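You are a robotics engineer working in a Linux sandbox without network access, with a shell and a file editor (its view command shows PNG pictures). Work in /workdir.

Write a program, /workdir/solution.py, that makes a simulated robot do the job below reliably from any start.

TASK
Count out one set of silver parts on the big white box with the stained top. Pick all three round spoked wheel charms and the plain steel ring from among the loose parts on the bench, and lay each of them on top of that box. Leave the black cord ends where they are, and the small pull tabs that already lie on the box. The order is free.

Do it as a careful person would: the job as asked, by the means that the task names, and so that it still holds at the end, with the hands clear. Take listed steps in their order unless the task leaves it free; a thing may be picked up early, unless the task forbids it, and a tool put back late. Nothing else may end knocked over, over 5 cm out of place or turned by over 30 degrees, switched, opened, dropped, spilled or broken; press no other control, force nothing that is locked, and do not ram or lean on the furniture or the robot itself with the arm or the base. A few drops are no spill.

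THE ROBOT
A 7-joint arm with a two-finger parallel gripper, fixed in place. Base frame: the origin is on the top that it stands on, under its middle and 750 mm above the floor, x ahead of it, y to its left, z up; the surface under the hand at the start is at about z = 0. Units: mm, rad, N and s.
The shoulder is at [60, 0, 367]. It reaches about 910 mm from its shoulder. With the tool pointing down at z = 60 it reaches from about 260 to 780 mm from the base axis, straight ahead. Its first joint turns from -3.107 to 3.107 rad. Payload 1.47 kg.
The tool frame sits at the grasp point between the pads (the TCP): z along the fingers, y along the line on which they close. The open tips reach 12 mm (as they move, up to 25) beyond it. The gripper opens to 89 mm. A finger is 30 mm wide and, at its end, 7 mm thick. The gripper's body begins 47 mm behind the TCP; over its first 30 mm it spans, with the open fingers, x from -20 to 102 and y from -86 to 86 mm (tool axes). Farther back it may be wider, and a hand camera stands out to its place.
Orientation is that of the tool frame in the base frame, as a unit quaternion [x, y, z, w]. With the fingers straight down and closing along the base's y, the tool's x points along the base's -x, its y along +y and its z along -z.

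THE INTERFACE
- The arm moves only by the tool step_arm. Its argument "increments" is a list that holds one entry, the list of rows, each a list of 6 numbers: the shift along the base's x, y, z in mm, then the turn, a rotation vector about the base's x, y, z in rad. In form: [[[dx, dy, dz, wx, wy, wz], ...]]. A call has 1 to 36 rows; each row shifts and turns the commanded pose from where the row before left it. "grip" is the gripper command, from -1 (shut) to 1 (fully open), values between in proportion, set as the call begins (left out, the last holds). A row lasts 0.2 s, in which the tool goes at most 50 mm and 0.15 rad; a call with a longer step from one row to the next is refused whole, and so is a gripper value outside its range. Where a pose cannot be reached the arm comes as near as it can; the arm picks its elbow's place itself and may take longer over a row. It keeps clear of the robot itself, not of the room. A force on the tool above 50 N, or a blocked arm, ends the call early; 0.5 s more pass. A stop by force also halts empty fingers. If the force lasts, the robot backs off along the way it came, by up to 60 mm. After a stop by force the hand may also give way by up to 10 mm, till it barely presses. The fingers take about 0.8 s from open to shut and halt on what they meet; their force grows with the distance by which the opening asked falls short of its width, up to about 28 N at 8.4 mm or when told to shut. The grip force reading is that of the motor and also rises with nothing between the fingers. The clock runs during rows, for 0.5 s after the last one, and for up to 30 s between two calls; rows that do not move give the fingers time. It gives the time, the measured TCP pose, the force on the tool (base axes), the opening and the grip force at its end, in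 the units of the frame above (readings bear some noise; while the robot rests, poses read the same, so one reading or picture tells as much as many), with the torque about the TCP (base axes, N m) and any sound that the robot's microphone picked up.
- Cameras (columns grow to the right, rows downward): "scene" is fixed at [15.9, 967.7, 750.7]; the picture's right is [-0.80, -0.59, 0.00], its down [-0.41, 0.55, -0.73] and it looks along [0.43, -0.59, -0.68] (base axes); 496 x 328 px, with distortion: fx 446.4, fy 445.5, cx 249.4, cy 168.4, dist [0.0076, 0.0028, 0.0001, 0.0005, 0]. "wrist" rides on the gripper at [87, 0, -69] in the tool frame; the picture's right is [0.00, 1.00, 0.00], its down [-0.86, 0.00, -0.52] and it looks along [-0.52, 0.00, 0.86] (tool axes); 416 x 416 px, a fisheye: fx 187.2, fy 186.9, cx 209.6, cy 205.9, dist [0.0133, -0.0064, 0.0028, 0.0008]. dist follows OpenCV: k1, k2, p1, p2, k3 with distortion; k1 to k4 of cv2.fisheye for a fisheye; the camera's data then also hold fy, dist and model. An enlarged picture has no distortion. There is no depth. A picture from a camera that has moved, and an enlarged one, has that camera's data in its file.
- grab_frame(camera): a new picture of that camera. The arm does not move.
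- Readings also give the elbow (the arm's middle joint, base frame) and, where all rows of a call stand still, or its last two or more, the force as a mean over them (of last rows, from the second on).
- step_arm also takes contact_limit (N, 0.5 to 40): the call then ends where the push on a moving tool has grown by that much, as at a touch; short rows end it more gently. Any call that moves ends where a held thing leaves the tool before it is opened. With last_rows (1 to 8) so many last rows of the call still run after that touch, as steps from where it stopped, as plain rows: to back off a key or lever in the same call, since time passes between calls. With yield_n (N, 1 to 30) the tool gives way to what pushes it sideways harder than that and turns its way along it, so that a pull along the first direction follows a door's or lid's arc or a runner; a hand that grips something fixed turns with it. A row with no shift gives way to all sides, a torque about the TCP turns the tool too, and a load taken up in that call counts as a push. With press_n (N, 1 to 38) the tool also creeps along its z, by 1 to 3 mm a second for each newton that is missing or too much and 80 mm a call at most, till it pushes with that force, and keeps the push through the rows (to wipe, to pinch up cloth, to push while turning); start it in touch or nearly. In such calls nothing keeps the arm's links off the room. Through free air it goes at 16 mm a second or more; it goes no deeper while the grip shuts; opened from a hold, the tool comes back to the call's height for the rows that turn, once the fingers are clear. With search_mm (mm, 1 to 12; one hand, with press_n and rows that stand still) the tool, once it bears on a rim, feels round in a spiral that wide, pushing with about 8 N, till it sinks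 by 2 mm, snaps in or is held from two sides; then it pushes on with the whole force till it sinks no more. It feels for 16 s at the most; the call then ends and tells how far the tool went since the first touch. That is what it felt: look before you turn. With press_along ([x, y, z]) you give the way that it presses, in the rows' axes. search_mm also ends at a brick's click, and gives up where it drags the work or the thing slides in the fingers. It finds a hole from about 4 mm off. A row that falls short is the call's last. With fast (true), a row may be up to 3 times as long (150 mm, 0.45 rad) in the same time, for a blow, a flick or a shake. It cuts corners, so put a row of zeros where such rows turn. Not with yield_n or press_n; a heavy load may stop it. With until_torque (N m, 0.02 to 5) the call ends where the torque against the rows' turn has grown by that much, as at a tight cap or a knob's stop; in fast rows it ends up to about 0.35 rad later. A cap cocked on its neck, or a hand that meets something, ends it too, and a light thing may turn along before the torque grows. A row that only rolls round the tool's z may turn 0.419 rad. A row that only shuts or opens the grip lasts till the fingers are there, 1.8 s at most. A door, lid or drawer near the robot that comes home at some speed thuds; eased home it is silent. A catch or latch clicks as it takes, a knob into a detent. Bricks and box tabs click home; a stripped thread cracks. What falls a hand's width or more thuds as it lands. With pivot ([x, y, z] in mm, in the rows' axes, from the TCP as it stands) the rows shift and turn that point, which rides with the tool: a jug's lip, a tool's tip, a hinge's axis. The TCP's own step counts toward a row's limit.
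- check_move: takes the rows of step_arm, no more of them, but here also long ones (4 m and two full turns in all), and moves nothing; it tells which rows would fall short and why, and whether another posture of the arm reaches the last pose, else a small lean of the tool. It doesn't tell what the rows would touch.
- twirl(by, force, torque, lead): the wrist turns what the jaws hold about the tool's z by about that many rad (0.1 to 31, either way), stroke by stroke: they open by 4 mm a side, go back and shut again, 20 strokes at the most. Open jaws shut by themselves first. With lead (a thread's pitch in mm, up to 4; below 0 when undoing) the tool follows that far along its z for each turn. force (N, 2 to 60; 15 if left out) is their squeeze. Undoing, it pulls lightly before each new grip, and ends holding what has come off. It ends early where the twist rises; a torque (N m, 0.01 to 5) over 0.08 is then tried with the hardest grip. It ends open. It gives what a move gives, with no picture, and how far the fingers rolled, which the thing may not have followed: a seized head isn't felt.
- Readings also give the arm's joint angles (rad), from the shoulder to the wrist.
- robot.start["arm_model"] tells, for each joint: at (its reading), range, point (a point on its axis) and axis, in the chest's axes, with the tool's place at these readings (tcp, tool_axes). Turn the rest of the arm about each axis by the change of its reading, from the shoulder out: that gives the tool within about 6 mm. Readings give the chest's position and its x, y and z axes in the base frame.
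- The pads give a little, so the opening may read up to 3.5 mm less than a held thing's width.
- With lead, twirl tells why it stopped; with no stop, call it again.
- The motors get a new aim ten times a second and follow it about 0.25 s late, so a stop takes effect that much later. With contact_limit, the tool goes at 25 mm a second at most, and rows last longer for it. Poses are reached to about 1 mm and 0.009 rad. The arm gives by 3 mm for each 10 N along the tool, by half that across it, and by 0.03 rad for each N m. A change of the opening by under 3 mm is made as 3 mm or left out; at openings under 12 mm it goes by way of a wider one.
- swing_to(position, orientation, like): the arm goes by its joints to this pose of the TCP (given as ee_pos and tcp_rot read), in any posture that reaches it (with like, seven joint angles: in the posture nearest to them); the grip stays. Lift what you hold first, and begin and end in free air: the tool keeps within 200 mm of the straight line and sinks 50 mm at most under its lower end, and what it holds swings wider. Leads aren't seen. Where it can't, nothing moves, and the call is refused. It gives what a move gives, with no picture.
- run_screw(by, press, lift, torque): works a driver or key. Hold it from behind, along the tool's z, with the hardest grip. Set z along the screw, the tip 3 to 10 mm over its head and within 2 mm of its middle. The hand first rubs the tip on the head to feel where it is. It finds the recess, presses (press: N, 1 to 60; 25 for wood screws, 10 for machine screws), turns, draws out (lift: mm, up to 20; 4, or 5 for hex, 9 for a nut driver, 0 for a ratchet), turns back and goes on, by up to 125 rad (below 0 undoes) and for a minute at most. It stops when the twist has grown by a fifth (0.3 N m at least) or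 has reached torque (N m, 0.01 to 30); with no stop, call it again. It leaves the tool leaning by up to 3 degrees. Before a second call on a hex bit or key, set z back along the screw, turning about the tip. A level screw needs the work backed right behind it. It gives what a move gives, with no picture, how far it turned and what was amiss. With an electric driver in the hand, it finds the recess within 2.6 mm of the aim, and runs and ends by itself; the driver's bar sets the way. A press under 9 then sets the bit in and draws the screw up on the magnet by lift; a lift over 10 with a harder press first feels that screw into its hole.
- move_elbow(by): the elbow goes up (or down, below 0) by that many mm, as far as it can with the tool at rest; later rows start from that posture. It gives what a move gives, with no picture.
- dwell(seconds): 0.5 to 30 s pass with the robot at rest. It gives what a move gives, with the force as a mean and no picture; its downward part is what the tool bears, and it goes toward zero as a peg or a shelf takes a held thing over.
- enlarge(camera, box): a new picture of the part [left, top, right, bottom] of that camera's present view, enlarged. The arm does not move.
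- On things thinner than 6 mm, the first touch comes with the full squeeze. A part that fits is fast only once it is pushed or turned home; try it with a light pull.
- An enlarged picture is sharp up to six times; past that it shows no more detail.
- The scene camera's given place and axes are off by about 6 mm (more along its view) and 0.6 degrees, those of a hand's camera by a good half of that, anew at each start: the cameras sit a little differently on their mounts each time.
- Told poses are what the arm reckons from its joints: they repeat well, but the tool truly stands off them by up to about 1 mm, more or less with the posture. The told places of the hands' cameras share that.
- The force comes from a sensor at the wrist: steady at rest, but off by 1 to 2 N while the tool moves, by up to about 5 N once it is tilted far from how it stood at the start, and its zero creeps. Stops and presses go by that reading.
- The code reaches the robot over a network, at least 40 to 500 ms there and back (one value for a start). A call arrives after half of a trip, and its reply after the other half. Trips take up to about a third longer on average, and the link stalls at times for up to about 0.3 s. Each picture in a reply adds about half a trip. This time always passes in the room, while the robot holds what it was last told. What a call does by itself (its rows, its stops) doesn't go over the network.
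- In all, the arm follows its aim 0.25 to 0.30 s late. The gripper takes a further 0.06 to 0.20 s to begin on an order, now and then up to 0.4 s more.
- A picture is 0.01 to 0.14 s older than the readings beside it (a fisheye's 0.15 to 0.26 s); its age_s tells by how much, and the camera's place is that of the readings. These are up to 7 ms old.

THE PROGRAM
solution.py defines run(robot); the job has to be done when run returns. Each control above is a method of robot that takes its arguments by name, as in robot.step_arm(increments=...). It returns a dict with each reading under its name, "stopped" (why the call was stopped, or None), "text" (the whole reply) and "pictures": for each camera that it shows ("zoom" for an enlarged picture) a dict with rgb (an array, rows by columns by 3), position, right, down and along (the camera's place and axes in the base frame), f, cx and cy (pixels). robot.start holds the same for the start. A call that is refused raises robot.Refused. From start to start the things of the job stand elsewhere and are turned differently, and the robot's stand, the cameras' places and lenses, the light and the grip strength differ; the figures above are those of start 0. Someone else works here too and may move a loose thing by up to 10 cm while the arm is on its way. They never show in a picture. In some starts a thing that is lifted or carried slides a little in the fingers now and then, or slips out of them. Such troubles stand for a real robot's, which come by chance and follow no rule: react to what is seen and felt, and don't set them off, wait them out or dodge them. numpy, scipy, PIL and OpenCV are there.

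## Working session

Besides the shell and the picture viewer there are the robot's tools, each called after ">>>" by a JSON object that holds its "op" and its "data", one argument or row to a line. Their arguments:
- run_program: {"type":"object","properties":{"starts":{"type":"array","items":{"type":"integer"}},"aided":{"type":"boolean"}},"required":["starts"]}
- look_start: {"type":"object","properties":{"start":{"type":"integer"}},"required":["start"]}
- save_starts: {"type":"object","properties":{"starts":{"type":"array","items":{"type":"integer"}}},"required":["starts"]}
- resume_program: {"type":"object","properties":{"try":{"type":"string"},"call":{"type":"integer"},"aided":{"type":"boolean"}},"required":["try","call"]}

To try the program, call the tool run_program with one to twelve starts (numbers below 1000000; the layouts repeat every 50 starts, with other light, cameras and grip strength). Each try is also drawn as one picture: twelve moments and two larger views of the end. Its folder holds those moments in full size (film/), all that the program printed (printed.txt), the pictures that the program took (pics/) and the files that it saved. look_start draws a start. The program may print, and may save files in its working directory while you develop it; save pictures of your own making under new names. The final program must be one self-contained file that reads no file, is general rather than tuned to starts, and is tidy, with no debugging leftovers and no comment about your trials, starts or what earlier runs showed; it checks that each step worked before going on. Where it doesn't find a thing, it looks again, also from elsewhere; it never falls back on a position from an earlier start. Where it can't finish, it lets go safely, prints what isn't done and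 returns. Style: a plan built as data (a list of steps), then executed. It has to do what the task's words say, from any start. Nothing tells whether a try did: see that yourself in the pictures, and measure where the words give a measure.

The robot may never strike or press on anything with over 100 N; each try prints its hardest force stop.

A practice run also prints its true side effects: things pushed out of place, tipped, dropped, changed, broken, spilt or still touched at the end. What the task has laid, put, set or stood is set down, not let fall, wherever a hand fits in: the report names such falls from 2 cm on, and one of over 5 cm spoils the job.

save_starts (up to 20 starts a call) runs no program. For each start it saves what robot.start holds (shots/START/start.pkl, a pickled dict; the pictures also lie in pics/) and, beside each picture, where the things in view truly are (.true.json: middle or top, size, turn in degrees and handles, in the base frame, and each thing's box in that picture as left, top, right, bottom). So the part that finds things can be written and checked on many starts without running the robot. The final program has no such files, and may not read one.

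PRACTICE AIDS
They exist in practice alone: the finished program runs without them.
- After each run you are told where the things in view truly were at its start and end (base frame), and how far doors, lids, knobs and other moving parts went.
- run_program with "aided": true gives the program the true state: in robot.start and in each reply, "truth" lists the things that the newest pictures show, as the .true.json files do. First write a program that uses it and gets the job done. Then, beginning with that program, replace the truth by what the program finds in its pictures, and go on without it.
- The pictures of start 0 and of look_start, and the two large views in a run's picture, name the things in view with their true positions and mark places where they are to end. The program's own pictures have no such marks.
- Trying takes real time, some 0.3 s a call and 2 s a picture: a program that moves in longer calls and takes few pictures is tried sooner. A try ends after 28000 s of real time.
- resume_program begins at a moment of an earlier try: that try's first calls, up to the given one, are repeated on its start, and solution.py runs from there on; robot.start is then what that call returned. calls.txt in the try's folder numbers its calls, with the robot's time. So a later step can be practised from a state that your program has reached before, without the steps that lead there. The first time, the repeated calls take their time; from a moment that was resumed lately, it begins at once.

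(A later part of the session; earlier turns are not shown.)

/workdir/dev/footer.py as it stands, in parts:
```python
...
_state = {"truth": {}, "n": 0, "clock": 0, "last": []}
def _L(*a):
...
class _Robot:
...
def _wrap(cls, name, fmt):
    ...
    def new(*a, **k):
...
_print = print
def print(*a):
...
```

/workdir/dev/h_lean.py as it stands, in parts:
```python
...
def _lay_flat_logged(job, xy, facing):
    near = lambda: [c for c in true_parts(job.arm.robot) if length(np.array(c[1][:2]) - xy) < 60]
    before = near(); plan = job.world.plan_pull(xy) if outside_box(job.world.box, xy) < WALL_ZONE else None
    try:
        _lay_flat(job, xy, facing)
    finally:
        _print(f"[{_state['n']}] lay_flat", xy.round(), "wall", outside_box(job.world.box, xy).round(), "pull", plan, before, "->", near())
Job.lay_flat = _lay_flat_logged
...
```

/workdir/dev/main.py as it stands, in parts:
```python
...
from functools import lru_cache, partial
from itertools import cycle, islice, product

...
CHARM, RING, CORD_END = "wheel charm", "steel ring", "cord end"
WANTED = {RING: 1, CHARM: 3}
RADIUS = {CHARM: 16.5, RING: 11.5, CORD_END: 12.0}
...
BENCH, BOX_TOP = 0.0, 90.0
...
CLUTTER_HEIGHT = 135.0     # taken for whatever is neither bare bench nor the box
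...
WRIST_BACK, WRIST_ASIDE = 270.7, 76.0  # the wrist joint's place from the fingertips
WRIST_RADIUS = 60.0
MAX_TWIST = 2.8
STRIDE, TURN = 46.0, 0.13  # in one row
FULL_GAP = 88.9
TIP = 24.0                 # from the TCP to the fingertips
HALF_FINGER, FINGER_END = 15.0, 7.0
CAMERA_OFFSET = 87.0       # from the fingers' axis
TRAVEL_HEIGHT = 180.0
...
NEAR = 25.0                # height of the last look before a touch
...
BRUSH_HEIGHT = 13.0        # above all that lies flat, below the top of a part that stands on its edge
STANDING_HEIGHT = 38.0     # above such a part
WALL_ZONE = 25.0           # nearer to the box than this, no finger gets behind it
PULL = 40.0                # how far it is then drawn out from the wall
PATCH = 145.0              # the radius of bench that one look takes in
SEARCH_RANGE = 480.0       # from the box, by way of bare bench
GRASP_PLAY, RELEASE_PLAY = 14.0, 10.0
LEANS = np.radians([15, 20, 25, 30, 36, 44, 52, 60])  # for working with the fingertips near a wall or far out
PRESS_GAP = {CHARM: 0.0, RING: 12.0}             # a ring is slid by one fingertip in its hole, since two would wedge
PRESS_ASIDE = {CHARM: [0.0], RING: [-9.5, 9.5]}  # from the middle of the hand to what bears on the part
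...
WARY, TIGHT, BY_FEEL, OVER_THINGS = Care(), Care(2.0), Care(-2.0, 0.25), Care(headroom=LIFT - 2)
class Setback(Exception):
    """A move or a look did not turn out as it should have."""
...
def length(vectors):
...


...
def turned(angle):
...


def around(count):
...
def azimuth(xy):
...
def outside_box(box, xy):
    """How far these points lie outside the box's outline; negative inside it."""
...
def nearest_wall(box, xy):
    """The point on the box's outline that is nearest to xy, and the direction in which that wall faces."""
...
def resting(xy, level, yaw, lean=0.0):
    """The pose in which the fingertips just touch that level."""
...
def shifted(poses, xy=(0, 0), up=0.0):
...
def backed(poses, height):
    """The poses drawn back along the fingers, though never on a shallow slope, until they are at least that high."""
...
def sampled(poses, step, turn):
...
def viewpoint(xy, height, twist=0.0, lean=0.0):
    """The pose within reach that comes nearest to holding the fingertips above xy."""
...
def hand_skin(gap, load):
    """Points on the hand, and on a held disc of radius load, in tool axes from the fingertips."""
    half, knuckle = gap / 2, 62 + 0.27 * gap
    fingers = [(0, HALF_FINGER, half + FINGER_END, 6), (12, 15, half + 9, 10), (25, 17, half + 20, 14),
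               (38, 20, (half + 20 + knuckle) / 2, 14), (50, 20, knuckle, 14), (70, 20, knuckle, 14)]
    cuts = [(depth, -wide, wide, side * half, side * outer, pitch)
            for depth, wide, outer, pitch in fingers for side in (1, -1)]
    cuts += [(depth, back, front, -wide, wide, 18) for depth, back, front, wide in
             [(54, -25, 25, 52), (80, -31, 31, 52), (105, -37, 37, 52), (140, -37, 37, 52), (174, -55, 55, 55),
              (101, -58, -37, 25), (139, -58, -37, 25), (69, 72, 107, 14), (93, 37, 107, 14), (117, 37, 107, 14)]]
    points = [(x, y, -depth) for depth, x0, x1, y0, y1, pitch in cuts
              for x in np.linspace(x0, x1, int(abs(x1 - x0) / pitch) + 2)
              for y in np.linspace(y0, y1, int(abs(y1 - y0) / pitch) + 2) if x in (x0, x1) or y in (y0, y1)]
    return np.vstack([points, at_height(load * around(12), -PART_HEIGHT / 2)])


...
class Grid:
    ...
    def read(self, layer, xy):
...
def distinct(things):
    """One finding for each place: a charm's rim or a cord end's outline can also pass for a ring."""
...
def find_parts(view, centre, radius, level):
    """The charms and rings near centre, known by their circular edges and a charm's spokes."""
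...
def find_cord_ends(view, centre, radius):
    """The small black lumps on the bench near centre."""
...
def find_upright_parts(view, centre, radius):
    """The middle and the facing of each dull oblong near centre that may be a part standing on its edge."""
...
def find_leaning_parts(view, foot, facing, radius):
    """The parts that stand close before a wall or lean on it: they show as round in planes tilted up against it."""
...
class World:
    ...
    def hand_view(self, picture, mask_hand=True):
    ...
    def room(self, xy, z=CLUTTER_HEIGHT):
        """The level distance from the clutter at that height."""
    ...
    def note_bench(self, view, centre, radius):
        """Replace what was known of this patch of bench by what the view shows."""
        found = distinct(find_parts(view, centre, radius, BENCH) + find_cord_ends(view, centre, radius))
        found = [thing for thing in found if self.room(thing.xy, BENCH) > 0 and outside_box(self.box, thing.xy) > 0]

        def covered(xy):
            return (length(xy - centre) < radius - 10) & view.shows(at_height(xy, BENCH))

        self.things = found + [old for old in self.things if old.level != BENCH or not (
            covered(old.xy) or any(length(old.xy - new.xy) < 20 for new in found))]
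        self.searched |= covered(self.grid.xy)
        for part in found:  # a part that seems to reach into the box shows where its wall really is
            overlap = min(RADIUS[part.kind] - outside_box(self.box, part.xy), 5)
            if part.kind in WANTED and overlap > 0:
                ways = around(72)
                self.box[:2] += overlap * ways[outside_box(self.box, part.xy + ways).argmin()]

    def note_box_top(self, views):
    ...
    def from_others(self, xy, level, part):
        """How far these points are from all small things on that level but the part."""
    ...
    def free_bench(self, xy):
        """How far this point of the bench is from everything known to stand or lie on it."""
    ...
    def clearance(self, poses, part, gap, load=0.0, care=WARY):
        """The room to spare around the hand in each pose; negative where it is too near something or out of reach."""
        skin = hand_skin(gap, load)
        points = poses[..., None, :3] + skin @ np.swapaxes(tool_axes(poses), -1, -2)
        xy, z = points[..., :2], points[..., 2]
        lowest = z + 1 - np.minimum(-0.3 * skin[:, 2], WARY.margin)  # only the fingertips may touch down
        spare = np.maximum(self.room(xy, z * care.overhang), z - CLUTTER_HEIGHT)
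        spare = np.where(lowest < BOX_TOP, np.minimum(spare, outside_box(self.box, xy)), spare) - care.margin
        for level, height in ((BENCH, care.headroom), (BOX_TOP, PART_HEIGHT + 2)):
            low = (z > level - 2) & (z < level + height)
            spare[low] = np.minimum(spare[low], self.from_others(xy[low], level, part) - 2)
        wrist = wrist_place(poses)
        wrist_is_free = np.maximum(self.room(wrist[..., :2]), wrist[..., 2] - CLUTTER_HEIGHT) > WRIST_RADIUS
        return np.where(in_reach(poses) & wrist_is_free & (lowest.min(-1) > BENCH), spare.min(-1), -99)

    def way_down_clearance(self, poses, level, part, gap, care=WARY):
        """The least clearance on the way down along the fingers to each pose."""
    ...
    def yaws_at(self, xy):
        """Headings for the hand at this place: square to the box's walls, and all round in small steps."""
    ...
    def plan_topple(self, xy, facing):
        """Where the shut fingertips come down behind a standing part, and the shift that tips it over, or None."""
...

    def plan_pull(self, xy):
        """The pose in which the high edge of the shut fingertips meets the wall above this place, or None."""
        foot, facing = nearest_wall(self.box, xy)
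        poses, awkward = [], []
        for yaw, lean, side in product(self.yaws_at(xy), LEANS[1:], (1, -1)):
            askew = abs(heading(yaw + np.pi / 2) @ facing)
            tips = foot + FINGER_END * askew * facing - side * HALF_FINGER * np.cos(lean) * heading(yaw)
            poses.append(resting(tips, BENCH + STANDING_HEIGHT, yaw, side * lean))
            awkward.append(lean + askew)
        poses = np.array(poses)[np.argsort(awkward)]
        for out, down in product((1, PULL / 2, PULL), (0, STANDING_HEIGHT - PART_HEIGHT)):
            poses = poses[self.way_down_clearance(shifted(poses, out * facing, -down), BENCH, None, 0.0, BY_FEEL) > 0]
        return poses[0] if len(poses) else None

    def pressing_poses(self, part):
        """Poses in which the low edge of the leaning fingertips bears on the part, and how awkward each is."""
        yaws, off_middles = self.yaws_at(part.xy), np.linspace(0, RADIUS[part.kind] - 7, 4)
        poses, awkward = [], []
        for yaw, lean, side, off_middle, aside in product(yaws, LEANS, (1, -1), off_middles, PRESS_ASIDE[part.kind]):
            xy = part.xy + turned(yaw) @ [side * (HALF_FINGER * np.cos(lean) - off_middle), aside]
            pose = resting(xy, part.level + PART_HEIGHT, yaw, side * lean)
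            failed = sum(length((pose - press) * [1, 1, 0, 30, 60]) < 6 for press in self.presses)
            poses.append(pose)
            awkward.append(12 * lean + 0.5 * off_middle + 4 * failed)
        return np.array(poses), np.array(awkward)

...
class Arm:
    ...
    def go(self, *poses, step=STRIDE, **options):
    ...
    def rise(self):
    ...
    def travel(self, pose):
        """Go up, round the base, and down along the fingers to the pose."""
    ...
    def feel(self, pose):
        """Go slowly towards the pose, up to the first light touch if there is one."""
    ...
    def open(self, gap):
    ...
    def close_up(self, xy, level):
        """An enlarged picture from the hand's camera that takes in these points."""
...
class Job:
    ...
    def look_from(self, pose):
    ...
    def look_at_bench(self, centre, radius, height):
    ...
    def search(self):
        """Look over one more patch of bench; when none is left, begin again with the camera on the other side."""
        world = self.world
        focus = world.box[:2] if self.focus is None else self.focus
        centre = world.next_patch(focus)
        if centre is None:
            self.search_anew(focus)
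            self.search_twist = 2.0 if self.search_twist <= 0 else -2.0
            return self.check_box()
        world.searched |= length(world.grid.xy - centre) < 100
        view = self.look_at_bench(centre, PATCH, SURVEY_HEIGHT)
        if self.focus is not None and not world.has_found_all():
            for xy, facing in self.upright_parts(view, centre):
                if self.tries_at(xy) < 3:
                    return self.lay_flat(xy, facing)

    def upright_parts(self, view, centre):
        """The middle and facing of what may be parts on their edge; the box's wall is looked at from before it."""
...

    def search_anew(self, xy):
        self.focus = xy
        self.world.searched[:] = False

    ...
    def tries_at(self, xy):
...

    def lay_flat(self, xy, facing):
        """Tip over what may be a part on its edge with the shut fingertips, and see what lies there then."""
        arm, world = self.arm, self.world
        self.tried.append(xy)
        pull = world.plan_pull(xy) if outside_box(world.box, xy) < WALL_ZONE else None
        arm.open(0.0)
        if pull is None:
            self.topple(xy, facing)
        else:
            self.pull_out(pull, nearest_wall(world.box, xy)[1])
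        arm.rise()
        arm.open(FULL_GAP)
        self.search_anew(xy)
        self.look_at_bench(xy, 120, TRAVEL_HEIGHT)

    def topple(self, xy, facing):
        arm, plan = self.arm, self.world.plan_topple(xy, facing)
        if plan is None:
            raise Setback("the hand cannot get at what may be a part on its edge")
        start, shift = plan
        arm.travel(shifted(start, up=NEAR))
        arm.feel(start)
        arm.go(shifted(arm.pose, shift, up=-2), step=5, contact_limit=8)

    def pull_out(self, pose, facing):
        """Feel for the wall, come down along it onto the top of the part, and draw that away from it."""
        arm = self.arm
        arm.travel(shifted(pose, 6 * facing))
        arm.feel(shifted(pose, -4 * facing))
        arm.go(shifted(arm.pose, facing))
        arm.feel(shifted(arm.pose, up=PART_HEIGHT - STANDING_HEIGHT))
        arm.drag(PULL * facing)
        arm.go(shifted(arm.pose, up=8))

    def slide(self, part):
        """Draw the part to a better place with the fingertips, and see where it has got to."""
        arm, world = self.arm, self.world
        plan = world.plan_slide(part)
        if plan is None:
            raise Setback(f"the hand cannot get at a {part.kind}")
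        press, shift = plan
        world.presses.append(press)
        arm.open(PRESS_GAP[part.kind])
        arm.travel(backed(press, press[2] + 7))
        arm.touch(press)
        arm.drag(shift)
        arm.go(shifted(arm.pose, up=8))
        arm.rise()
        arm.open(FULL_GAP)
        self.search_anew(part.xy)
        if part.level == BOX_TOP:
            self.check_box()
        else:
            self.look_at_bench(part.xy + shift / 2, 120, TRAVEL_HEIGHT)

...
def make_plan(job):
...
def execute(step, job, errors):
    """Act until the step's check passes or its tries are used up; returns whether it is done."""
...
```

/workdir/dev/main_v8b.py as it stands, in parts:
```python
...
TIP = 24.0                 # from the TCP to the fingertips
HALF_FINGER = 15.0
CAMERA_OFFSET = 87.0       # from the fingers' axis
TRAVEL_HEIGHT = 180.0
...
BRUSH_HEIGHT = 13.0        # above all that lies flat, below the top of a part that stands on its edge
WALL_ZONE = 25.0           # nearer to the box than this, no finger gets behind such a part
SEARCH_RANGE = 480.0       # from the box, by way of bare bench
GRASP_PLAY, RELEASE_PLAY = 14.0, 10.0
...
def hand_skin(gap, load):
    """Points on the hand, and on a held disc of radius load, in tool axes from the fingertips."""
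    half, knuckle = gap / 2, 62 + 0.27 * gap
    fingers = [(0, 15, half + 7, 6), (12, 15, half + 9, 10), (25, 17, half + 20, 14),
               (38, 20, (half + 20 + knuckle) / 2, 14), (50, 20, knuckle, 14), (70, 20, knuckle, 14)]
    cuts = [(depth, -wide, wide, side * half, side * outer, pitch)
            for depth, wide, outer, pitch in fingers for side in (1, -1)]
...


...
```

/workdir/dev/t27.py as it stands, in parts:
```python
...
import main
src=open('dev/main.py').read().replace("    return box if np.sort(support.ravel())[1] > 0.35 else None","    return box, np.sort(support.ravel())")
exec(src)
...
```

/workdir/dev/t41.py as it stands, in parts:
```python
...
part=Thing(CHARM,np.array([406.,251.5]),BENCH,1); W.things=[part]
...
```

```bash
cd /workdir && python - <<'EOF'
p='dev/main.py'; s=open(p).read()
def sub(a,b):
    global s
    assert s.count(a)==1,(a,s.count(a)); s=s.replace(a,b)
def span(a,b,new):
    global s
    i=s.index(a); j=s.index(b,i); s=s[:i]+new+s[j:]

sub("HALF_FINGER, FINGER_END = 15.0, 7.0\n","HALF_FINGER = 15.0\n")
sub("fingers = [(0, HALF_FINGER, half + FINGER_END, 6),","fingers = [(0, 15, half + 7, 6),")
span("STANDING_HEIGHT = 38.0","PATCH = 145.0","WALL_ZONE = 25.0           # nearer to the box than this, no finger gets behind such a part\n")
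sub("WRIST_RADIUS = 60.0\n","WRIST_ROOM = 120.0, 60.0   # beside and below it, for the forearm\n")
sub("""        wrist_is_free = np.maximum(self.room(wrist[..., :2]), wrist[..., 2] - CLUTTER_HEIGHT) > WRIST_RADIUS
""","""        wrist_is_free = (self.room(wrist[..., :2]) > WRIST_ROOM[0]) | (wrist[..., 2] - CLUTTER_HEIGHT > WRIST_ROOM[1])
""")
sub("GRASP_PLAY, RELEASE_PLAY = 14.0, 10.0\n","GRASP_PLAY, RELEASE_PLAY = 14.0, 10.0\nPULL_GAP = 2 * RADIUS[CHARM] + GRASP_PLAY\n")

span("        found = distinct(find_parts(view, centre, radius, BENCH) + find_cord_ends","        def covered(xy):",
'''        found = distinct(find_parts(view, centre, radius, BENCH) + find_cord_ends(view, centre, radius))
        found = [thing for thing in found if self.room(thing.xy, BENCH) > 0
                 and outside_box(self.box, thing.xy) > (RADIUS[thing.kind] - 4 if thing.kind in WANTED else 0)]

''')
sub("""        for part in found:  # a part that seems to reach into the box shows where its wall really is
            overlap = min(RADIUS[part.kind] - outside_box(self.box, part.xy), 5)
            if part.kind in WANTED and overlap > 0:
                ways = around(72)
                self.box[:2] += overlap * ways[outside_box(self.box, part.xy + ways).argmin()]
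""","""        for part in found:  # a part that seems to reach a little into the box shows where its wall really is
            overlap = RADIUS[part.kind] - outside_box(self.box, part.xy)
            if part.kind in WANTED and overlap > 0:
                self.box[:2] -= overlap * nearest_wall(self.box, part.xy)[1]
""")

span("    def plan_pull(self, xy):","    def pressing_poses(self, part):",'''    def plan_pull(self, xy):
        """Poses in which the fingers meet the wall astride this place, draw back, and tilt what they hold, or None."""
        foot, facing = nearest_wall(self.box, xy)
        for lean, side, yaw, pull in product(LEANS[1:5], (1, -1), self.yaws_at(xy)[:4], (50, 105)):
            meet = resting(foot + HALF_FINGER * np.cos(lean) * facing, BENCH + 2, yaw, side * lean)
            drawn = shifted(meet, pull * facing, up=4)
            route = [meet, drawn, np.r_[drawn[:4], 0.0]]
            if self.way_down_clearance(sampled(route, 12, 0.12), BENCH, None, PULL_GAP, BY_FEEL).min() > 0:
                return route
        return None

''')

span("            for xy, facing in self.upright_parts(view, centre):","    def search_anew(self, xy):",'''            for xy, facing in chain(self.parts_at_wall(centre), find_upright_parts(view, centre, PATCH)):
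                if world.free_bench(xy, wall=-4) > 8 and self.tries_at(xy) < 2:
                    return self.lay_flat(xy, facing)

    def parts_at_wall(self, xy):
        """The middle and the facing of each part that is upright at the foot of the box's wall near this place."""
        world = self.world
        foot, facing = nearest_wall(world.box, xy)
        if length(foot - xy) > PATCH:
            return []
        bearing, stand = np.arctan2(facing[1], facing[0]), foot + 190 * facing
        self.look_from(viewpoint(stand, TRAVEL_HEIGHT, twist=(bearing - azimuth(stand)) % np.pi - np.pi / 2))
        strip = foot + np.array(list(product((-30, 50), (-PATCH, PATCH)))) @ turned(bearing).T
        view = world.hand_view(self.arm.close_up(strip, BENCH))
        return [(part.xy, facing) for part in find_leaning_parts(view, foot, facing, PATCH)]

''')
sub("from itertools import cycle, islice, product","from itertools import chain, cycle, islice, product")
sub("""            for xy, facing in chain(self.parts_at_wall(centre), find_upright_parts(view, centre, PATCH)):
                if world.free_bench(xy, wall=-4) > 8 and self.tries_at(xy) < 2:
""","""            standing = [found for found in find_upright_parts(view, centre, PATCH) if world.free_bench(found[0]) > 8]
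            for xy, facing in self.parts_at_wall(centre) + standing:
                if world.from_others(xy, BENCH, None) > 0 and self.tries_at(xy) < 2:
""")
sub("from itertools import chain, cycle, islice, product","from itertools import cycle, islice, product")

span("    def lay_flat(self, xy, facing):","    def slide(self, part):",'''    def lay_flat(self, xy, facing):
        """Tip over what may be a part on its edge, and see what lies there then."""
        arm, world = self.arm, self.world
        self.tried.append(xy)
        route = world.plan_pull(xy) if outside_box(world.box, xy) < WALL_ZONE else None
        if route is None:
            self.topple(xy, facing)
        else:
            self.pull_out(route, nearest_wall(world.box, xy)[1])
        arm.rise()
        arm.open(FULL_GAP)
        self.look_at_bench(xy, PATCH, TRAVEL_HEIGHT)
        world.searched &= length(world.grid.xy - xy) > 100

    def topple(self, xy, facing):
        """Brush over the part with the shut fingertips."""
        arm, plan = self.arm, self.world.plan_topple(xy, facing)
        if plan is None:
            raise Setback("the hand cannot get at what may be a part on its edge")
        start, shift = plan
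        arm.open(0.0)
        arm.travel(shifted(start, up=NEAR))
        arm.feel(start)
        arm.go(shifted(arm.pose, shift, up=-2), step=5, contact_limit=8)

    def pull_out(self, route, facing):
        """Feel for the wall, take the part by its rim, and let go of it tilted and clear of the wall."""
        arm = self.arm
        arm.open(PULL_GAP)
        arm.travel(shifted(route[0], 7 * facing))
        arm.feel(shifted(route[0], -5 * facing))
        arm.open(0.0)
        arm.go(*route[1:], step=10)
        arm.open(PULL_GAP)

''')
open(p,'w').write(s)

p='dev/h_lean.py'; s=open(p).read()
sub('''"pull", plan,''','''"pull", plan and plan[0],''')
open(p,'w').write(s)
EOF
awk 'length>120' dev/main.py; cat runs/045_start41/calls.txt | sed -n '112,124p' | cut -c1-150
cat > dev/h_lean2.py <<'EOF'

def true_parts(robot):
    r = robot.grab_frame(camera="scene")
    return [(t["name"][:2], t["centre"], t["yaw"], t["tilt"]) for t in r.get("truth", []) if t["name"] in WANTED]
_lay_flat = Job.lay_flat
def _lay_flat_logged(job, xy, facing):
    near = lambda: [c for c in true_parts(job.arm.robot) if length(np.array(c[1][:2]) - xy) < 130]
    before = near(); plan = job.world.plan_pull(xy) if outside_box(job.world.box, xy) < WALL_ZONE else None
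    try:
        _lay_flat(job, xy, facing)
    finally:
        _print(f"[{_state['n']}] lay_flat", xy.round(), "wall", outside_box(job.world.box, xy).round(), "pull", plan and plan[0], before, "->", near())
Job.lay_flat = _lay_flat_logged
_wrap(globals(), "find_leaning_parts", lambda r, v, f, n, rad: _L("LEANING", f, v.place, [(t.kind[:2], t.xy.round().tolist(), round(t.score, 2)) for t in r]))
_wrap(Arm, "open", lambda r, a, g: g == 0 and _L("shut", a.reading["finger_gap"], a.reading["force"]))
def run(robot):
    r = _Robot(robot)
    s = dict(robot.dwell(seconds=0.5)); s["pictures"] = robot.grab_frame(camera="wrist")["pictures"]; r.start = s
    a = Arm(r); a.rise(); a.open(FULL_GAP); a.go(backed(a.pose, 280))
    s = dict(robot.dwell(seconds=0.5)); s["pictures"] = robot.grab_frame(camera="wrist")["pictures"]; r.start = s
    try:
        job = Job(r); W = job.world; plan = make_plan(job); errors = (Setback, robot.Refused)
        execute(plan[0], job, errors); execute(plan[1]._replace(tries=2), job, errors); execute(plan[2], job, errors)
        _print("begin:", true_parts(robot))
        job.search_anew(np.array(FOCUS))
        execute(plan[1]._replace(tries=8), job, errors)
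        _print("end:", true_parts(robot))
        if FINISH:
            for step in plan[3:]:
                if not execute(step._replace(tries=min(step.tries, 14)), job, errors): print("Not done:", step.name); break
    except Exception:
        _L(_tb.format_exc()); _print(_tb.format_exc()[-900:])
    open("log.txt", "w").write("\n".join(_log) + "\n")
FOCUS, FINISH = (570., 390.), False
EOF
cat dev/main.py dev/footer.py dev/h_lean2.py > solution.py; python -c "import solution"
```

```text
112 229.1 s step_arm
113 230.5 s step_arm
114 233.2 s step_arm
115 234.5 s step_arm
116 236.0 s step_arm
117 236.2 s grab_frame
118 237.7 s step_arm
119 239.8 s swing_to
120 241.2 s step_arm
121 242.4 s dwell
122 242.6 s grab_frame
123 245.6 s enlarge
124 246.9 s grab_frame
```

>>> {"op": "resume_program", "data": {
  "try": "045_start41",
  "call": 117,
  "aided": true
}}

```text
start 41: the program ran to its end; ended at 457 s after 120 calls; force stops 0; side effects: cord end was pushed out of place; cord end was pushed out of place; cord end was pushed out of place; cord end was pushed out of place; cord end was pushed out of place; cord end was pushed out of place; picture: runs/046_start41/film.png
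truly, at the start (base frame, mm): wheel charm middle [288.0, 315.0, 2.0], turned 117.0 degrees; white counting box top top [723.0, 340.0, 90.0], turned -138.0 degrees; wheel charm middle [492.0, 422.0, 2.0], turned -115.0 degrees; wheel charm middle [365.0, 510.0, 2.0], turned 58.0 degrees; steel ring middle [546.0, 551.0, 2.0], turned 99.0 degrees; cord end middle [262.0, 446.0, 5.0], turned -95.0 degrees; cord end middle [384.0, 179.0, 9.0], turned -16.0 degrees; cord end middle [397.0, 186.0, 9.0], turned -34.0 degrees; cord end middle [431.0, 460.0, 5.0], turned -135.0 degrees; cord end middle [434.0, 221.0, 9.0], turned 27.0 degrees; cord end middle [385.0, 166.0, 9.0], turned 7.0 degrees; long zip puller middle [425.0, 199.0, 17.0], turned -43.0 degrees; zip pull tab middle [451.0, 230.0, 11.0], turned 153.0 degrees; cord end middle [393.0, 154.0, 9.0], turned -9.0 degrees; zip pull tab middle [452.0, 206.0, 16.0], turned -70.0 degrees; zip pull tab middle [423.0, 166.0, 15.0], turned 178.0 degrees
truly, at the end (base frame, mm): wheel charm middle [288.0, 315.0, 2.0], turned 117.0 degrees; white counting box top top [729.0, 340.0, 90.0], turned -138.0 degrees; wheel charm middle [538.0, 471.0, 2.0], turned 5.0 degrees; wheel charm middle [365.0, 510.0, 2.0], turned 58.0 degrees; steel ring middle [554.0, 355.0, 9.0], turned -165.0 degrees; cord end middle [262.0, 446.0, 5.0], turned -95.0 degrees; cord end middle [431.0, 460.0, 5.0], turned -135.0 degrees
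begin: [('wh', [288.0, 315.0, 2.0], 117.0, 0), ('wh', [599.0, 399.0, 16.0], 30.0, 70), ('wh', [365.0, 510.0, 2.0], 58.0, 0), ('st', [552.0, 355.0, 11.0], -162.0, 64)]
[65] lay_flat [601. 401.] wall 7.0 pull [595.93 405.7    7.13  -0.85   0.35] [('wh', [599.0, 399.0, 16.0], 30.0, 70), ('st', [552.0, 355.0, 11.0], -162.0, 64)] -> [('wh', [538.0, 471.0, 2.0], 5.0, 0), ('st', [554.0, 355.0, 9.0], -165.0, 53)]
[74] lay_flat [557. 356.] wall 3.0 pull None [('wh', [538.0, 471.0, 2.0], 5.0, 0), ('st', [554.0, 355.0, 9.0], -165.0, 53)] -> [('wh', [538.0, 471.0, 2.0], 5.0, 0), ('st', [554.0, 355.0, 9.0], -165.0, 53)]
[75] find the parts: the hand cannot get at what may be a part on its edge
[113] lay_flat [145. 660.] wall 509.0 pull None [] -> []
end: [('wh', [288.0, 315.0, 2.0], 117.0, 0), ('wh', [538.0, 471.0, 2.0], 5.0, 0), ('wh', [365.0, 510.0, 2.0], 58.0, 0), ('st', [554.0, 355.0, 9.0], -165.0, 53)]
```

```bash
cd /workdir && cut -c1-230 runs/046_start41/log.txt | sed -n '8,60p'
```

```text
[31 t=289.8] near [('wh', [3.0, -1.3], 0.73, '[-1.8  0.7]')]
[34 t=293.5] near [('wh', [2.2, -1.3], 0.88, '[-1.   0.7]')]
[37 t=298.9] near [('wh', [5.0, 1.3], 0.87, '[-3.9 -1.9]')]
[37 t=298.9] mount [-0.04 -1.47 -1.49] [0.16 0.07 0.07] 0.19 6
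[43 t=306.0] box [728.92 344.18   0.72] [1.92 2.18]  tabs 617
[47 t=314.6] bench [508. 452.] 145.0 co(432,462) co(528,322) wh(287,316)s0.68e[ 1.2 -0.6]
[50 t=320.8] LEANING [578.74 371.76] [520.29 575.28 274.41] [('wh', [601.0, 401.0], 0.65), ('st', [554.0, 355.0], 0.62)]
[55 t=339.2] send 37 {'contact_limit': 4} -> [589.71 410.42   5.72  -0.85   0.35] gap 47.1 F [-0.7, 0.3, 0.6] 
[56 t=341.3] send 7 {'contact_limit': 2.5} -> [596.49 403.9    6.77  -0.85   0.35] gap 47.1 F [-0.7, 0.2, 0.4] stopped in row 7: the force on the tool changed by as much a
[57 t=342.6] shut 33.8 [-0.6, 0.3, 0.5]
[65 t=357.6] bench [600.51 400.51] 145.0 wh(539,473)s0.84e[-0.6 -1.5] co(526,324) co(432,462) wh(287,316)s0.68e[ 1.2 -0.6]
[70 t=364.6] bench [604. 464.] 145.0 wh(539,473)s0.83e[-0.7 -1.9] co(526,324) co(432,462) wh(287,316)s0.68e[ 1.2 -0.6]
[73 t=370.6] LEANING [638.71 424.63] [561.7  603.56 273.72] [('st', [557.0, 356.0], 0.56)]
[74 t=370.6] TOPPLE (array([556.58, 356.28]), array([-0.66,  0.75])) None
[75 t=370.6] PRINT find the parts: the hand cannot get at what may be a part on its edge
[81 t=384.6] bench [328. 324.] 145.0 wh(289,317)s0.74e[-1.4 -2.3] co(263,448) wh(539,473)s0.83e[-0.7 -1.9] co(526,324) co(432,462)
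[85 t=391.4] bench [312. 560.] 145.0 wh(367,512)s0.74e[-1.6 -1.6] co(263,448) wh(289,317)s0.74e[-1.4 -2.3] wh(539,473)s0.83e[-0.7 -1.9] co(526,324) co(432,462)
[89 t=397.9] bench [496. 680.] 145.0 wh(367,512)s0.74e[-1.6 -1.6] co(263,448) wh(289,317)s0.74e[-1.4 -2.3] wh(539,473)s0.83e[-0.7 -1.9] co(526,324) co(432,462)
[93 t=405.3] bench [156. 408.] 145.0 co(262,448) wh(367,512)s0.74e[-1.6 -1.6] wh(289,317)s0.74e[-1.4 -2.3] wh(539,473)s0.83e[-0.7 -1.9] co(526,324) co(432,462)
[97 t=412.8] bench [256. 156.] 145.0 co(262,448) wh(367,512)s0.74e[-1.6 -1.6] wh(289,317)s0.74e[-1.4 -2.3] wh(539,473)s0.83e[-0.7 -1.9] co(526,324) co(432,462)
[101 t=421.1] bench [280. 700.] 145.0 co(262,448) wh(367,512)s0.74e[-1.6 -1.6] wh(289,317)s0.74e[-1.4 -2.3] wh(539,473)s0.83e[-0.7 -1.9] co(526,324) co(432,462)
[102 t=421.1] TOPPLE (array([145.13, 660.23]), array([-0.6, -0.8])) (array([127.19, 636.19,  13.  ,  -0.02,   0.  ]), array([26.92, 36.06]))
[103 t=427.2] shut 0.0 [0.1, 0.0, 0.2]
[105 t=436.9] send 29 {'contact_limit': 4} -> [127.1  637.15  38.9   -0.02  -0.  ] gap 0.0 F [0.3, 0.1, 0.1] 
[106 t=440.5] send 13 {'contact_limit': 2.5} -> [126.89 634.5   12.5   -0.02   0.  ] gap 0.0 F [0.1, -0.3, 0.1] 
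[107 t=443.2] send 10 {'contact_limit': 8} -> [154.59 671.19  10.3   -0.02   0.01] gap 0.0 F [-0.1, 0.3, 0.3] 
[113 t=452.3] bench [145.13 660.23] 145.0 co(262,448) wh(367,512)s0.74e[-1.6 -1.6] wh(289,317)s0.74e[-1.4 -2.3] wh(539,473)s0.83e[-0.7 -1.9] co(526,324) co(432,462)
```

View /workdir/runs/046_start41/film.png

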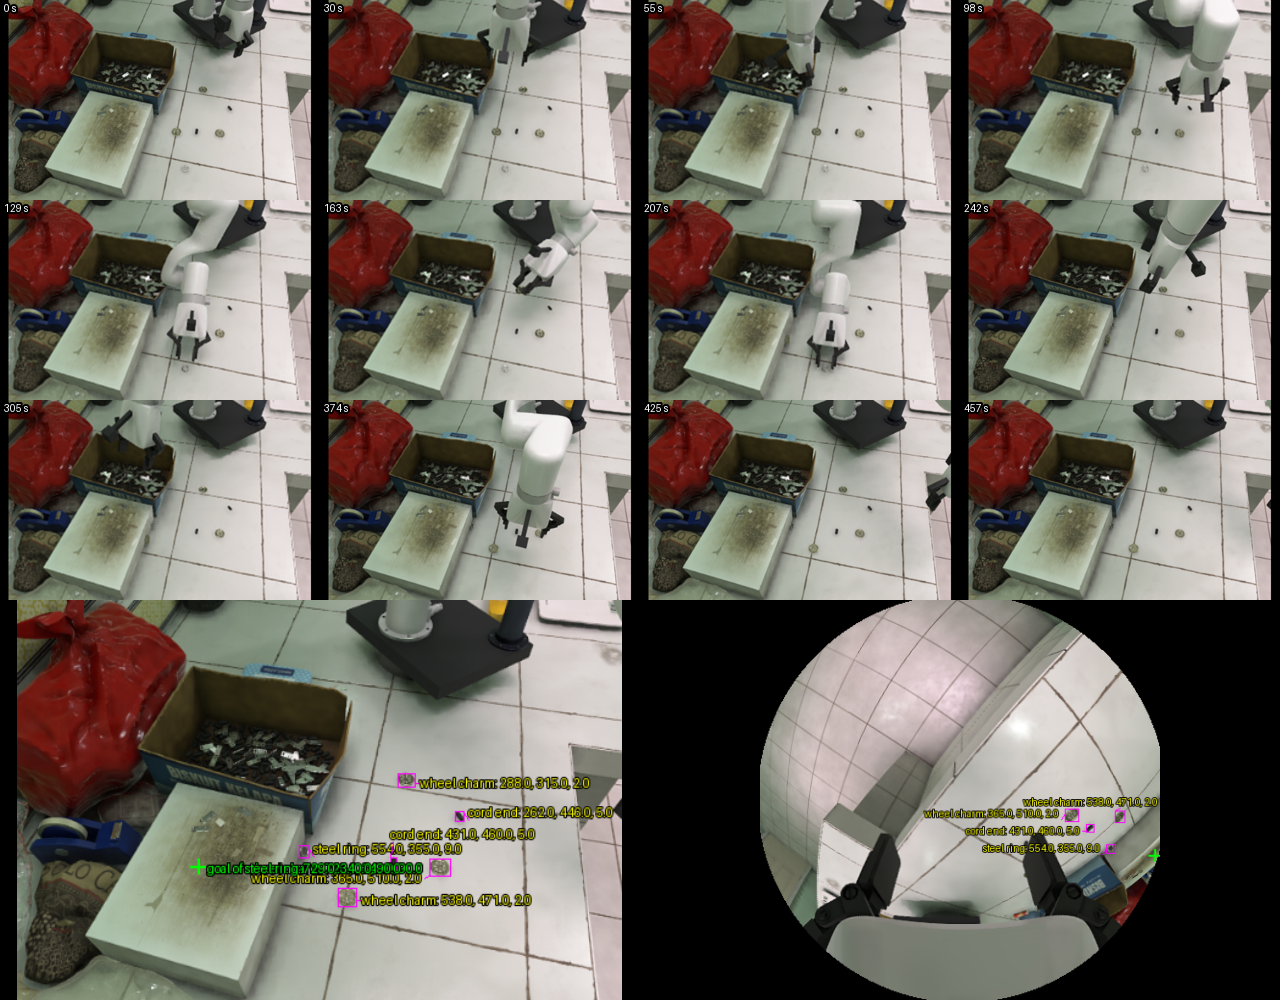

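```bash
cd /workdir && sed -i 's/^FOCUS, FINISH = .*/FOCUS, FINISH = (590., 410.), True/; s/execute(plan\[1\]._replace(tries=8), job, errors)/execute(plan[1]._replace(tries=6), job, errors)/' dev/h_lean2.py && cat dev/main.py dev/footer.py dev/h_lean2.py > solution.py; grep -n "standing\|stood" runs/042_start41/log.txt runs/044_start42/log.txt | head; grep -n grab_frame runs/045_start42/calls.txt | tail -3; sed -n '150,215p' runs/042_start41/calls.txt | tr '\n' ';'; grep -n "send.*contact_limit': 2}" runs/042_start41/log.txt runs/044_start42/log.txt | cut -c1-160
```

```text
110:110 213.4 s grab_frame
113:113 218.1 s grab_frame
115:115 222.2 s grab_frame
150 299.4 s step_arm;151 300.6 s dwell;152 300.8 s grab_frame;153 303.1 s enlarge;154 306.8 s step_arm;155 308.3 s step_arm;156 316.0 s step_arm;157 317.8 s step_arm;158 320.7 s step_arm;159 321.6 s step_arm;160 323.1 s step_arm;161 325.1 s step_arm;162 327.4 s step_arm;163 328.5 s dwell;164 328.7 s grab_frame;165 330.8 s enlarge;166 332.8 s step_arm;167 334.0 s dwell;168 334.2 s grab_frame;169 336.3 s enlarge;170 338.9 s step_arm;171 340.4 s step_arm;172 347.3 s step_arm;173 348.5 s dwell;174 348.7 s enlarge;175 350.1 s step_arm;176 352.1 s step_arm;177 353.5 s step_arm;178 356.0 s step_arm;179 359.9 s step_arm;180 362.0 s step_arm;181 364.1 s step_arm;182 365.5 s step_arm;183 366.8 s step_arm;184 368.3 s step_arm;185 369.9 s step_arm;186 371.1 s dwell;187 371.3 s grab_frame;188 372.1 s enlarge;189 372.5 s enlarge;190 372.7 s enlarge;191 379.4 s step_arm;192 380.6 s dwell;193 380.8 s grab_frame;194 383.1 s enlarge;195 384.2 s grab_frame;196 388.0 s step_arm;197 392.0 s step_arm;198 398.9 s step_arm;199 401.2 s step_arm;200 403.1 s step_arm;201 405.6 s step_arm;202 408.3 s step_arm;203 412.3 s step_arm;204 413.4 s dwell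;205 413.6 s grab_frame;206 416.1 s enlarge;207 416.8 s grab_frame;208 418.5 s step_arm;209 419.7 s dwell;210 419.9 s grab_frame;211 422.2 s enlarge;212 425.5 s step_arm;213 429.6 s step_arm;214 437.5 s step_arm;215 438.4 s step_arm;runs/042_start41/log.txt:43:[121 t=232.8] send 7 {'contact_limit': 2} -> [588.12 426.8    8.15   2.3   -0.49] gap 33.4 F [-0.8, 0.5, 1.2] stopped in row 7: the 
runs/042_start41/log.txt:49:[142 t=286.6] send 6 {'contact_limit': 2} -> [545.92 374.48  10.33   2.21  -0.49] gap 33.1 F [-0.5, 0.4, 0.9] stopped in row 6: the 
runs/044_start42/log.txt:34:[101 t=191.9] send 6 {'contact_limit': 2} -> [596.32 426.97   8.97   2.55  -0.48] gap 32.9 F [0.0, 0.1, -0.3] stopped in row 6: the 
runs/044_start42/log.txt:40:[124 t=248.3] send 8 {'contact_limit': 2} -> [535.96 413.37   8.61   2.16  -0.49] gap 34.0 F [-0.2, -0.3, 0.1] stopped in row 8: the
runs/044_start42/log.txt:46:[145 t=304.6] send 8 {'contact_limit': 2} -> [499.33 361.8    7.53   2.26  -0.49] gap 34.0 F [-0.1, -0.1, 0.2] stopped in row 8: the
```

>>> {"op": "resume_program", "data": {
  "try": "045_start42",
  "call": 110,
  "aided": true
}}

```text
start 42: the program ran to its end; ended at 699 s after 261 calls; force stops 0; side effects: tab was pushed out of place; cord end was pushed out of place; cord end was pushed out of place; picture: runs/047_start42/film.png
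truly, at the start (base frame, mm): wheel charm middle [300.0, 351.0, 2.0], turned -69.0 degrees; white counting box top top [688.0, 305.0, 90.0], turned -138.0 degrees; wheel charm middle [360.0, 467.0, 2.0], turned -135.0 degrees; wheel charm middle [290.0, 218.0, 2.0], turned -171.0 degrees; steel ring middle [419.0, 383.0, 2.0], turned -87.0 degrees; cord end middle [226.0, 410.0, 5.0], turned -95.0 degrees; cord end middle [396.0, 424.0, 5.0], turned -135.0 degrees; cord end middle [348.0, 144.0, 9.0], turned -16.0 degrees
truly, at the end (base frame, mm): wheel charm middle [581.0, 312.0, 92.0], turned -70.0 degrees; white counting box top top [690.0, 303.0, 90.0], turned -138.0 degrees; wheel charm middle [651.0, 374.0, 92.0], turned -112.0 degrees; wheel charm middle [621.0, 345.0, 92.0], turned -170.0 degrees; steel ring middle [549.0, 294.0, 92.0], turned -149.0 degrees; open parts carton middle [493.0, 98.0, 72.0], turned -135.0 degrees; long zip puller middle [428.0, 136.0, 18.0], turned -20.0 degrees; zip pull tab middle [408.0, 131.0, 16.0], turned -34.0 degrees; long zip puller middle [392.0, 162.0, 17.0], turned -43.0 degrees; zip pull tab middle [418.0, 169.0, 16.0], turned -70.0 degrees; zip pull tab middle [390.0, 129.0, 15.0], turned 178.0 degrees; zip pull tab middle [434.0, 109.0, 15.0], turned -79.0 degrees; long zip puller middle [440.0, 144.0, 14.0], turned -107.0 degrees; zip pull tab middle [408.0, 118.0, 13.0], turned -17.0 degrees; teardrop zip puller middle [429.0, 171.0, 14.0], turned 167.0 degrees; zip pull tab middle [455.0, 111.0, 16.0], turned -12.0 degrees
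begin: [('wh', [300.0, 351.0, 2.0], -69.0, 0), ('wh', [613.0, 410.0, 15.0], -6.0, 65), ('wh', [290.0, 218.0, 2.0], -171.0, 0), ('st', [419.0, 383.0, 2.0], -87.0, 0)]
[63] lay_flat [614. 409.] wall 6.0 pull [608.96 415.24   7.13   2.3   -0.35] [('wh', [613.0, 410.0, 15.0], -6.0, 65)] -> [('wh', [585.0, 442.0, 2.0], -26.0, 0)]
end: [('wh', [300.0, 351.0, 2.0], -69.0, 0), ('wh', [585.0, 442.0, 2.0], -26.0, 0), ('wh', [290.0, 218.0, 2.0], -171.0, 0), ('st', [419.0, 383.0, 2.0], -87.0, 0)]
[196] lay wheel charm 3 of 3 on the box: stopped in row 26: the force on the tool changed by as much as was asked; the commanded pose now lies on the row's line, as far along as the tool got
[206] lay wheel charm 3 of 3 on the box: stopped in row 26: the force on the tool changed by as much as was asked; the commanded pose now lies on the row's line, as far along as the tool got
[216] lay wheel charm 3 of 3 on the box: stopped in row 28: the force on the tool changed by as much as was asked; the commanded pose now lies on the row's line, as far along as the tool got
[226] lay wheel charm 3 of 3 on the box: stopped in row 27: the force on the tool changed by as much as was asked; the commanded pose now lies on the row's line, as far along as the tool got
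```

```bash
cd /workdir && awk -F'[][]' '{split($2,a," "); if (a[1]>=180) print}' runs/047_start42/log.txt | cut -c1-290; cat runs/037_start42/printed.txt; ls runs/047_start42/film
```

```text
[180 t=555.9] send 35 {'contact_limit': 4} -> [290.44 207.44  15.69   1.6   -0.34] gap 0.0 F [-0.1, 0.1, -0.1] 
[181 t=557.5] send 5 {'contact_limit': 3} -> [290.7  205.25   9.43   1.6   -0.35] gap 0.0 F [0.1, 0.1, 0.8] stopped in row 4: the force on the tool changed by as much a
[182 t=561.2] send 15 {'press_n': 3, 'press_along': [0, 0, -1]} -> [291.27 265.18   8.02   1.6   -0.35] gap 0.0 F [-0.1, 0.2, 0.0] 
[189 t=569.1] bench [291.27 249.03] 120 wh(293,252)s0.71e[-0.7 -0.7] co(366,162) co(228,411) co(397,426)
[193 t=575.0] bench [292.68 251.66] 105 wh(293,252)s0.75e[-0.7 -0.6] co(366,162) co(228,411) co(397,426)
[193 t=575.0] lay [619.69 347.3   90.     0.82   0.  ]
[193 t=575.0] grasp wheel charm [292.69 251.62   0.     0.82   0.  ]
[193 t=575.0] route [[292.7, 251.6, 16.0, 0.8, 0.0], [356.2, 349.5, 16.0, 0.8, 0.0], [509.4, 439.9, 16.0, 0.8, 0.0], [555.3, 401.3, 106.0, 0.8, 0.0], [619.7, 347.3, 106.0, 0.8, 0.0]]
[196 t=588.0] send 31 {'contact_limit': 4} -> [291.99 252.55  60.4    0.82   0.  ] gap 47.1 F [-0.3, 0.0, -0.1] stopped in row 26: the force on the tool changed by as much 
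[196 t=588.0] GO FAILED to [292.69 251.62  25.     0.82   0.  ] at [291.99 252.55  60.4    0.82   0.  ] az 0.8278143010069723 wrist 276.089231188146 J [0.611, 0.197, 0.185, 2.702, -0.131, 0.244, 0.101] elbow [142.9, 70.0, 644.1] clock: 588.0
[196 t=588.0] PRINT lay wheel charm 3 of 3 on the box: stopped in row 26: the force on the tool changed by as much as was asked; the commanded pose now lies on the row's line, as far along as the tool got
[203 t=594.8] bench [292.69 251.62] 105 wh(293,252)s0.75e[-0.8 -0.6] co(366,162) co(228,411) co(397,426)
[203 t=594.8] lay [619.69 347.3   90.     0.82   0.  ]
[203 t=594.8] grasp wheel charm [292.82 251.58   0.     0.82   0.  ]
[203 t=594.8] route [[292.8, 251.6, 16.0, 0.8, 0.0], [356.3, 349.4, 16.0, 0.8, 0.0], [509.4, 439.9, 16.0, 0.8, 0.0], [555.3, 401.3, 106.0, 0.8, 0.0], [619.7, 347.3, 106.0, 0.8, 0.0]]
[206 t=608.1] send 31 {'contact_limit': 4} -> [292.91 252.09  58.5    0.82   0.  ] gap 46.7 F [-0.3, 0.0, 0.0] stopped in row 26: the force on the tool changed by as much 
[206 t=608.1] GO FAILED to [292.82 251.58  25.     0.82   0.  ] at [292.91 252.09  58.5    0.82   0.  ] az 0.8249382071544165 wrist 276.14139439100467 J [0.59, 0.208, 0.199, 2.698, -0.187, 0.239, 0.147] elbow [146.0, 69.9, 643.0] clock: 608.1
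[206 t=608.1] PRINT lay wheel charm 3 of 3 on the box: stopped in row 26: the force on the tool changed by as much as was asked; the commanded pose now lies on the row's line, as far along as the tool got
[213 t=614.8] bench [292.82 251.58] 105 wh(293,252)s0.74e[-0.7 -0.8] co(366,162) co(228,411) co(397,426)
[213 t=614.8] lay [619.69 347.3   90.     0.82   0.  ]
[213 t=614.8] grasp wheel charm [292.65 251.84   0.     0.82   0.  ]
[213 t=614.8] route [[292.7, 251.8, 16.0, 0.8, 0.0], [356.2, 349.6, 16.0, 0.8, 0.0], [509.4, 439.9, 16.0, 0.8, 0.0], [555.3, 401.3, 106.0, 0.8, 0.0], [619.7, 347.3, 106.0, 0.8, 0.0]]
[216 t=628.3] send 32 {'contact_limit': 4} -> [293.06 252.74  55.5    0.82  -0.01] gap 47.1 F [-0.7, 1.0, 0.2] stopped in row 28: the force on the tool changed by as much 
[216 t=628.3] GO FAILED to [292.65 251.84  25.     0.82   0.  ] at [293.06 252.74  55.5    0.82  -0.01] az 0.8258739826062838 wrist 276.21903615581135 J [0.546, 0.227, 0.234, 2.683, -0.216, 0.251, 0.168] elbow [151.9, 70.0, 641.1] clock: 628.3
[216 t=628.3] PRINT lay wheel charm 3 of 3 on the box: stopped in row 28: the force on the tool changed by as much as was asked; the commanded pose now lies on the row's line, as far along as the tool got
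[223 t=635.1] bench [292.65 251.84] 105 wh(293,252)s0.75e[-0.8 -0.7] co(366,162) co(228,411) co(397,426)
[223 t=635.1] lay [619.69 347.3   90.     0.82   0.  ]
[223 t=635.1] grasp wheel charm [292.82 251.66   0.     0.82   0.  ]
[223 t=635.1] route [[292.8, 251.7, 16.0, 0.8, 0.0], [356.3, 349.5, 16.0, 0.8, 0.0], [509.4, 439.9, 16.0, 0.8, 0.0], [555.3, 401.3, 106.0, 0.8, 0.0], [619.7, 347.3, 106.0, 0.8, 0.0]]
[226 t=647.9] send 31 {'contact_limit': 4} -> [291.98 251.74  55.2    0.82   0.  ] gap 47.6 F [-0.3, 0.3, -0.1] stopped in row 27: the force on the tool changed by as much 
[226 t=647.9] GO FAILED to [292.82 251.66  25.     0.82   0.  ] at [291.98 251.74  55.2    0.82   0.  ] az 0.8262315163011964 wrist 276.19526138944065 J [0.513, 0.225, 0.26, 2.695, -0.243, 0.236, 0.187] elbow [153.0, 67.9, 641.0] clock: 647.9
[226 t=647.9] PRINT lay wheel charm 3 of 3 on the box: stopped in row 27: the force on the tool changed by as much as was asked; the commanded pose now lies on the row's line, as far along as the tool got
[233 t=654.7] bench [292.82 251.66] 105 wh(293,252)s0.74e[-0.7 -0.7] co(366,162) co(228,411) co(397,426)
[233 t=654.7] lay [619.69 347.3   90.     0.82   0.  ]
[233 t=654.7] grasp wheel charm [292.73 251.71   0.     0.82   0.  ]
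[233 t=654.7] route [[292.7, 251.7, 16.0, 0.8, 0.0], [356.2, 349.5, 16.0, 0.8, 0.0], [509.4, 439.9, 16.0, 0.8, 0.0], [555.3, 401.3, 106.0, 0.8, 0.0], [619.7, 347.3, 106.0, 0.8, 0.0]]
[236 t=668.4] send 31 {'contact_limit': 4} -> [292.28 251.24  24.4    0.82   0.  ] gap 46.7 F [-0.5, 0.0, -0.1] 
[238 t=669.6] near [('wh', [-0.8, 0.3], 0.75, '[ 0.1 -1. ]')]
[239 t=671.2] send 3 {'contact_limit': 4} -> [292.78 252.34  11.9    0.82   0.  ] gap 46.7 F [-0.1, -0.2, -0.1] 
[240 t=673.2] send 7 {'contact_limit': 3} -> [291.58 251.94  -0.3    0.82   0.  ] gap 46.7 F [-0.3, 0.2, 0.5] stopped in row 7: the force on the tool changed by as much a
[242 t=677.1] send 5 {'press_n': 4, 'grip': -1} -> [292.4  251.8    1.2    0.82   0.  ] gap 32.4 F [-1.6, -1.0, 6.3] 
[244 t=682.5] send 8 {'contact_limit': 3} -> [621.05 346.71  91.7    0.82   0.  ] gap 32.4 F [-0.2, -0.1, 0.3] stopped in row 7: the force on the tool changed by as much a
[254 t=691.2] box [691.95 304.83   0.73] [1.95 1.83] wh(583,314)s0.83e[-1.5 -2.3] wh(622,348)s0.82e[-1.4 -2.7] wh(653,377)s0.81e[-1.9 -3.3] st(551,296)s0.77e[-1.8 -2.4] tabs 360
steel ring: 1 of 1 on the box
wheel charm: 3 of 3 on the box
00_0s.png
01_31s.png
02_75s.png
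03_101s.png
04_134s.png
05_199s.png
06_232s.png
07_312s.png
08_372s.png
09_466s.png
10_642s.png
11_699s.png
```

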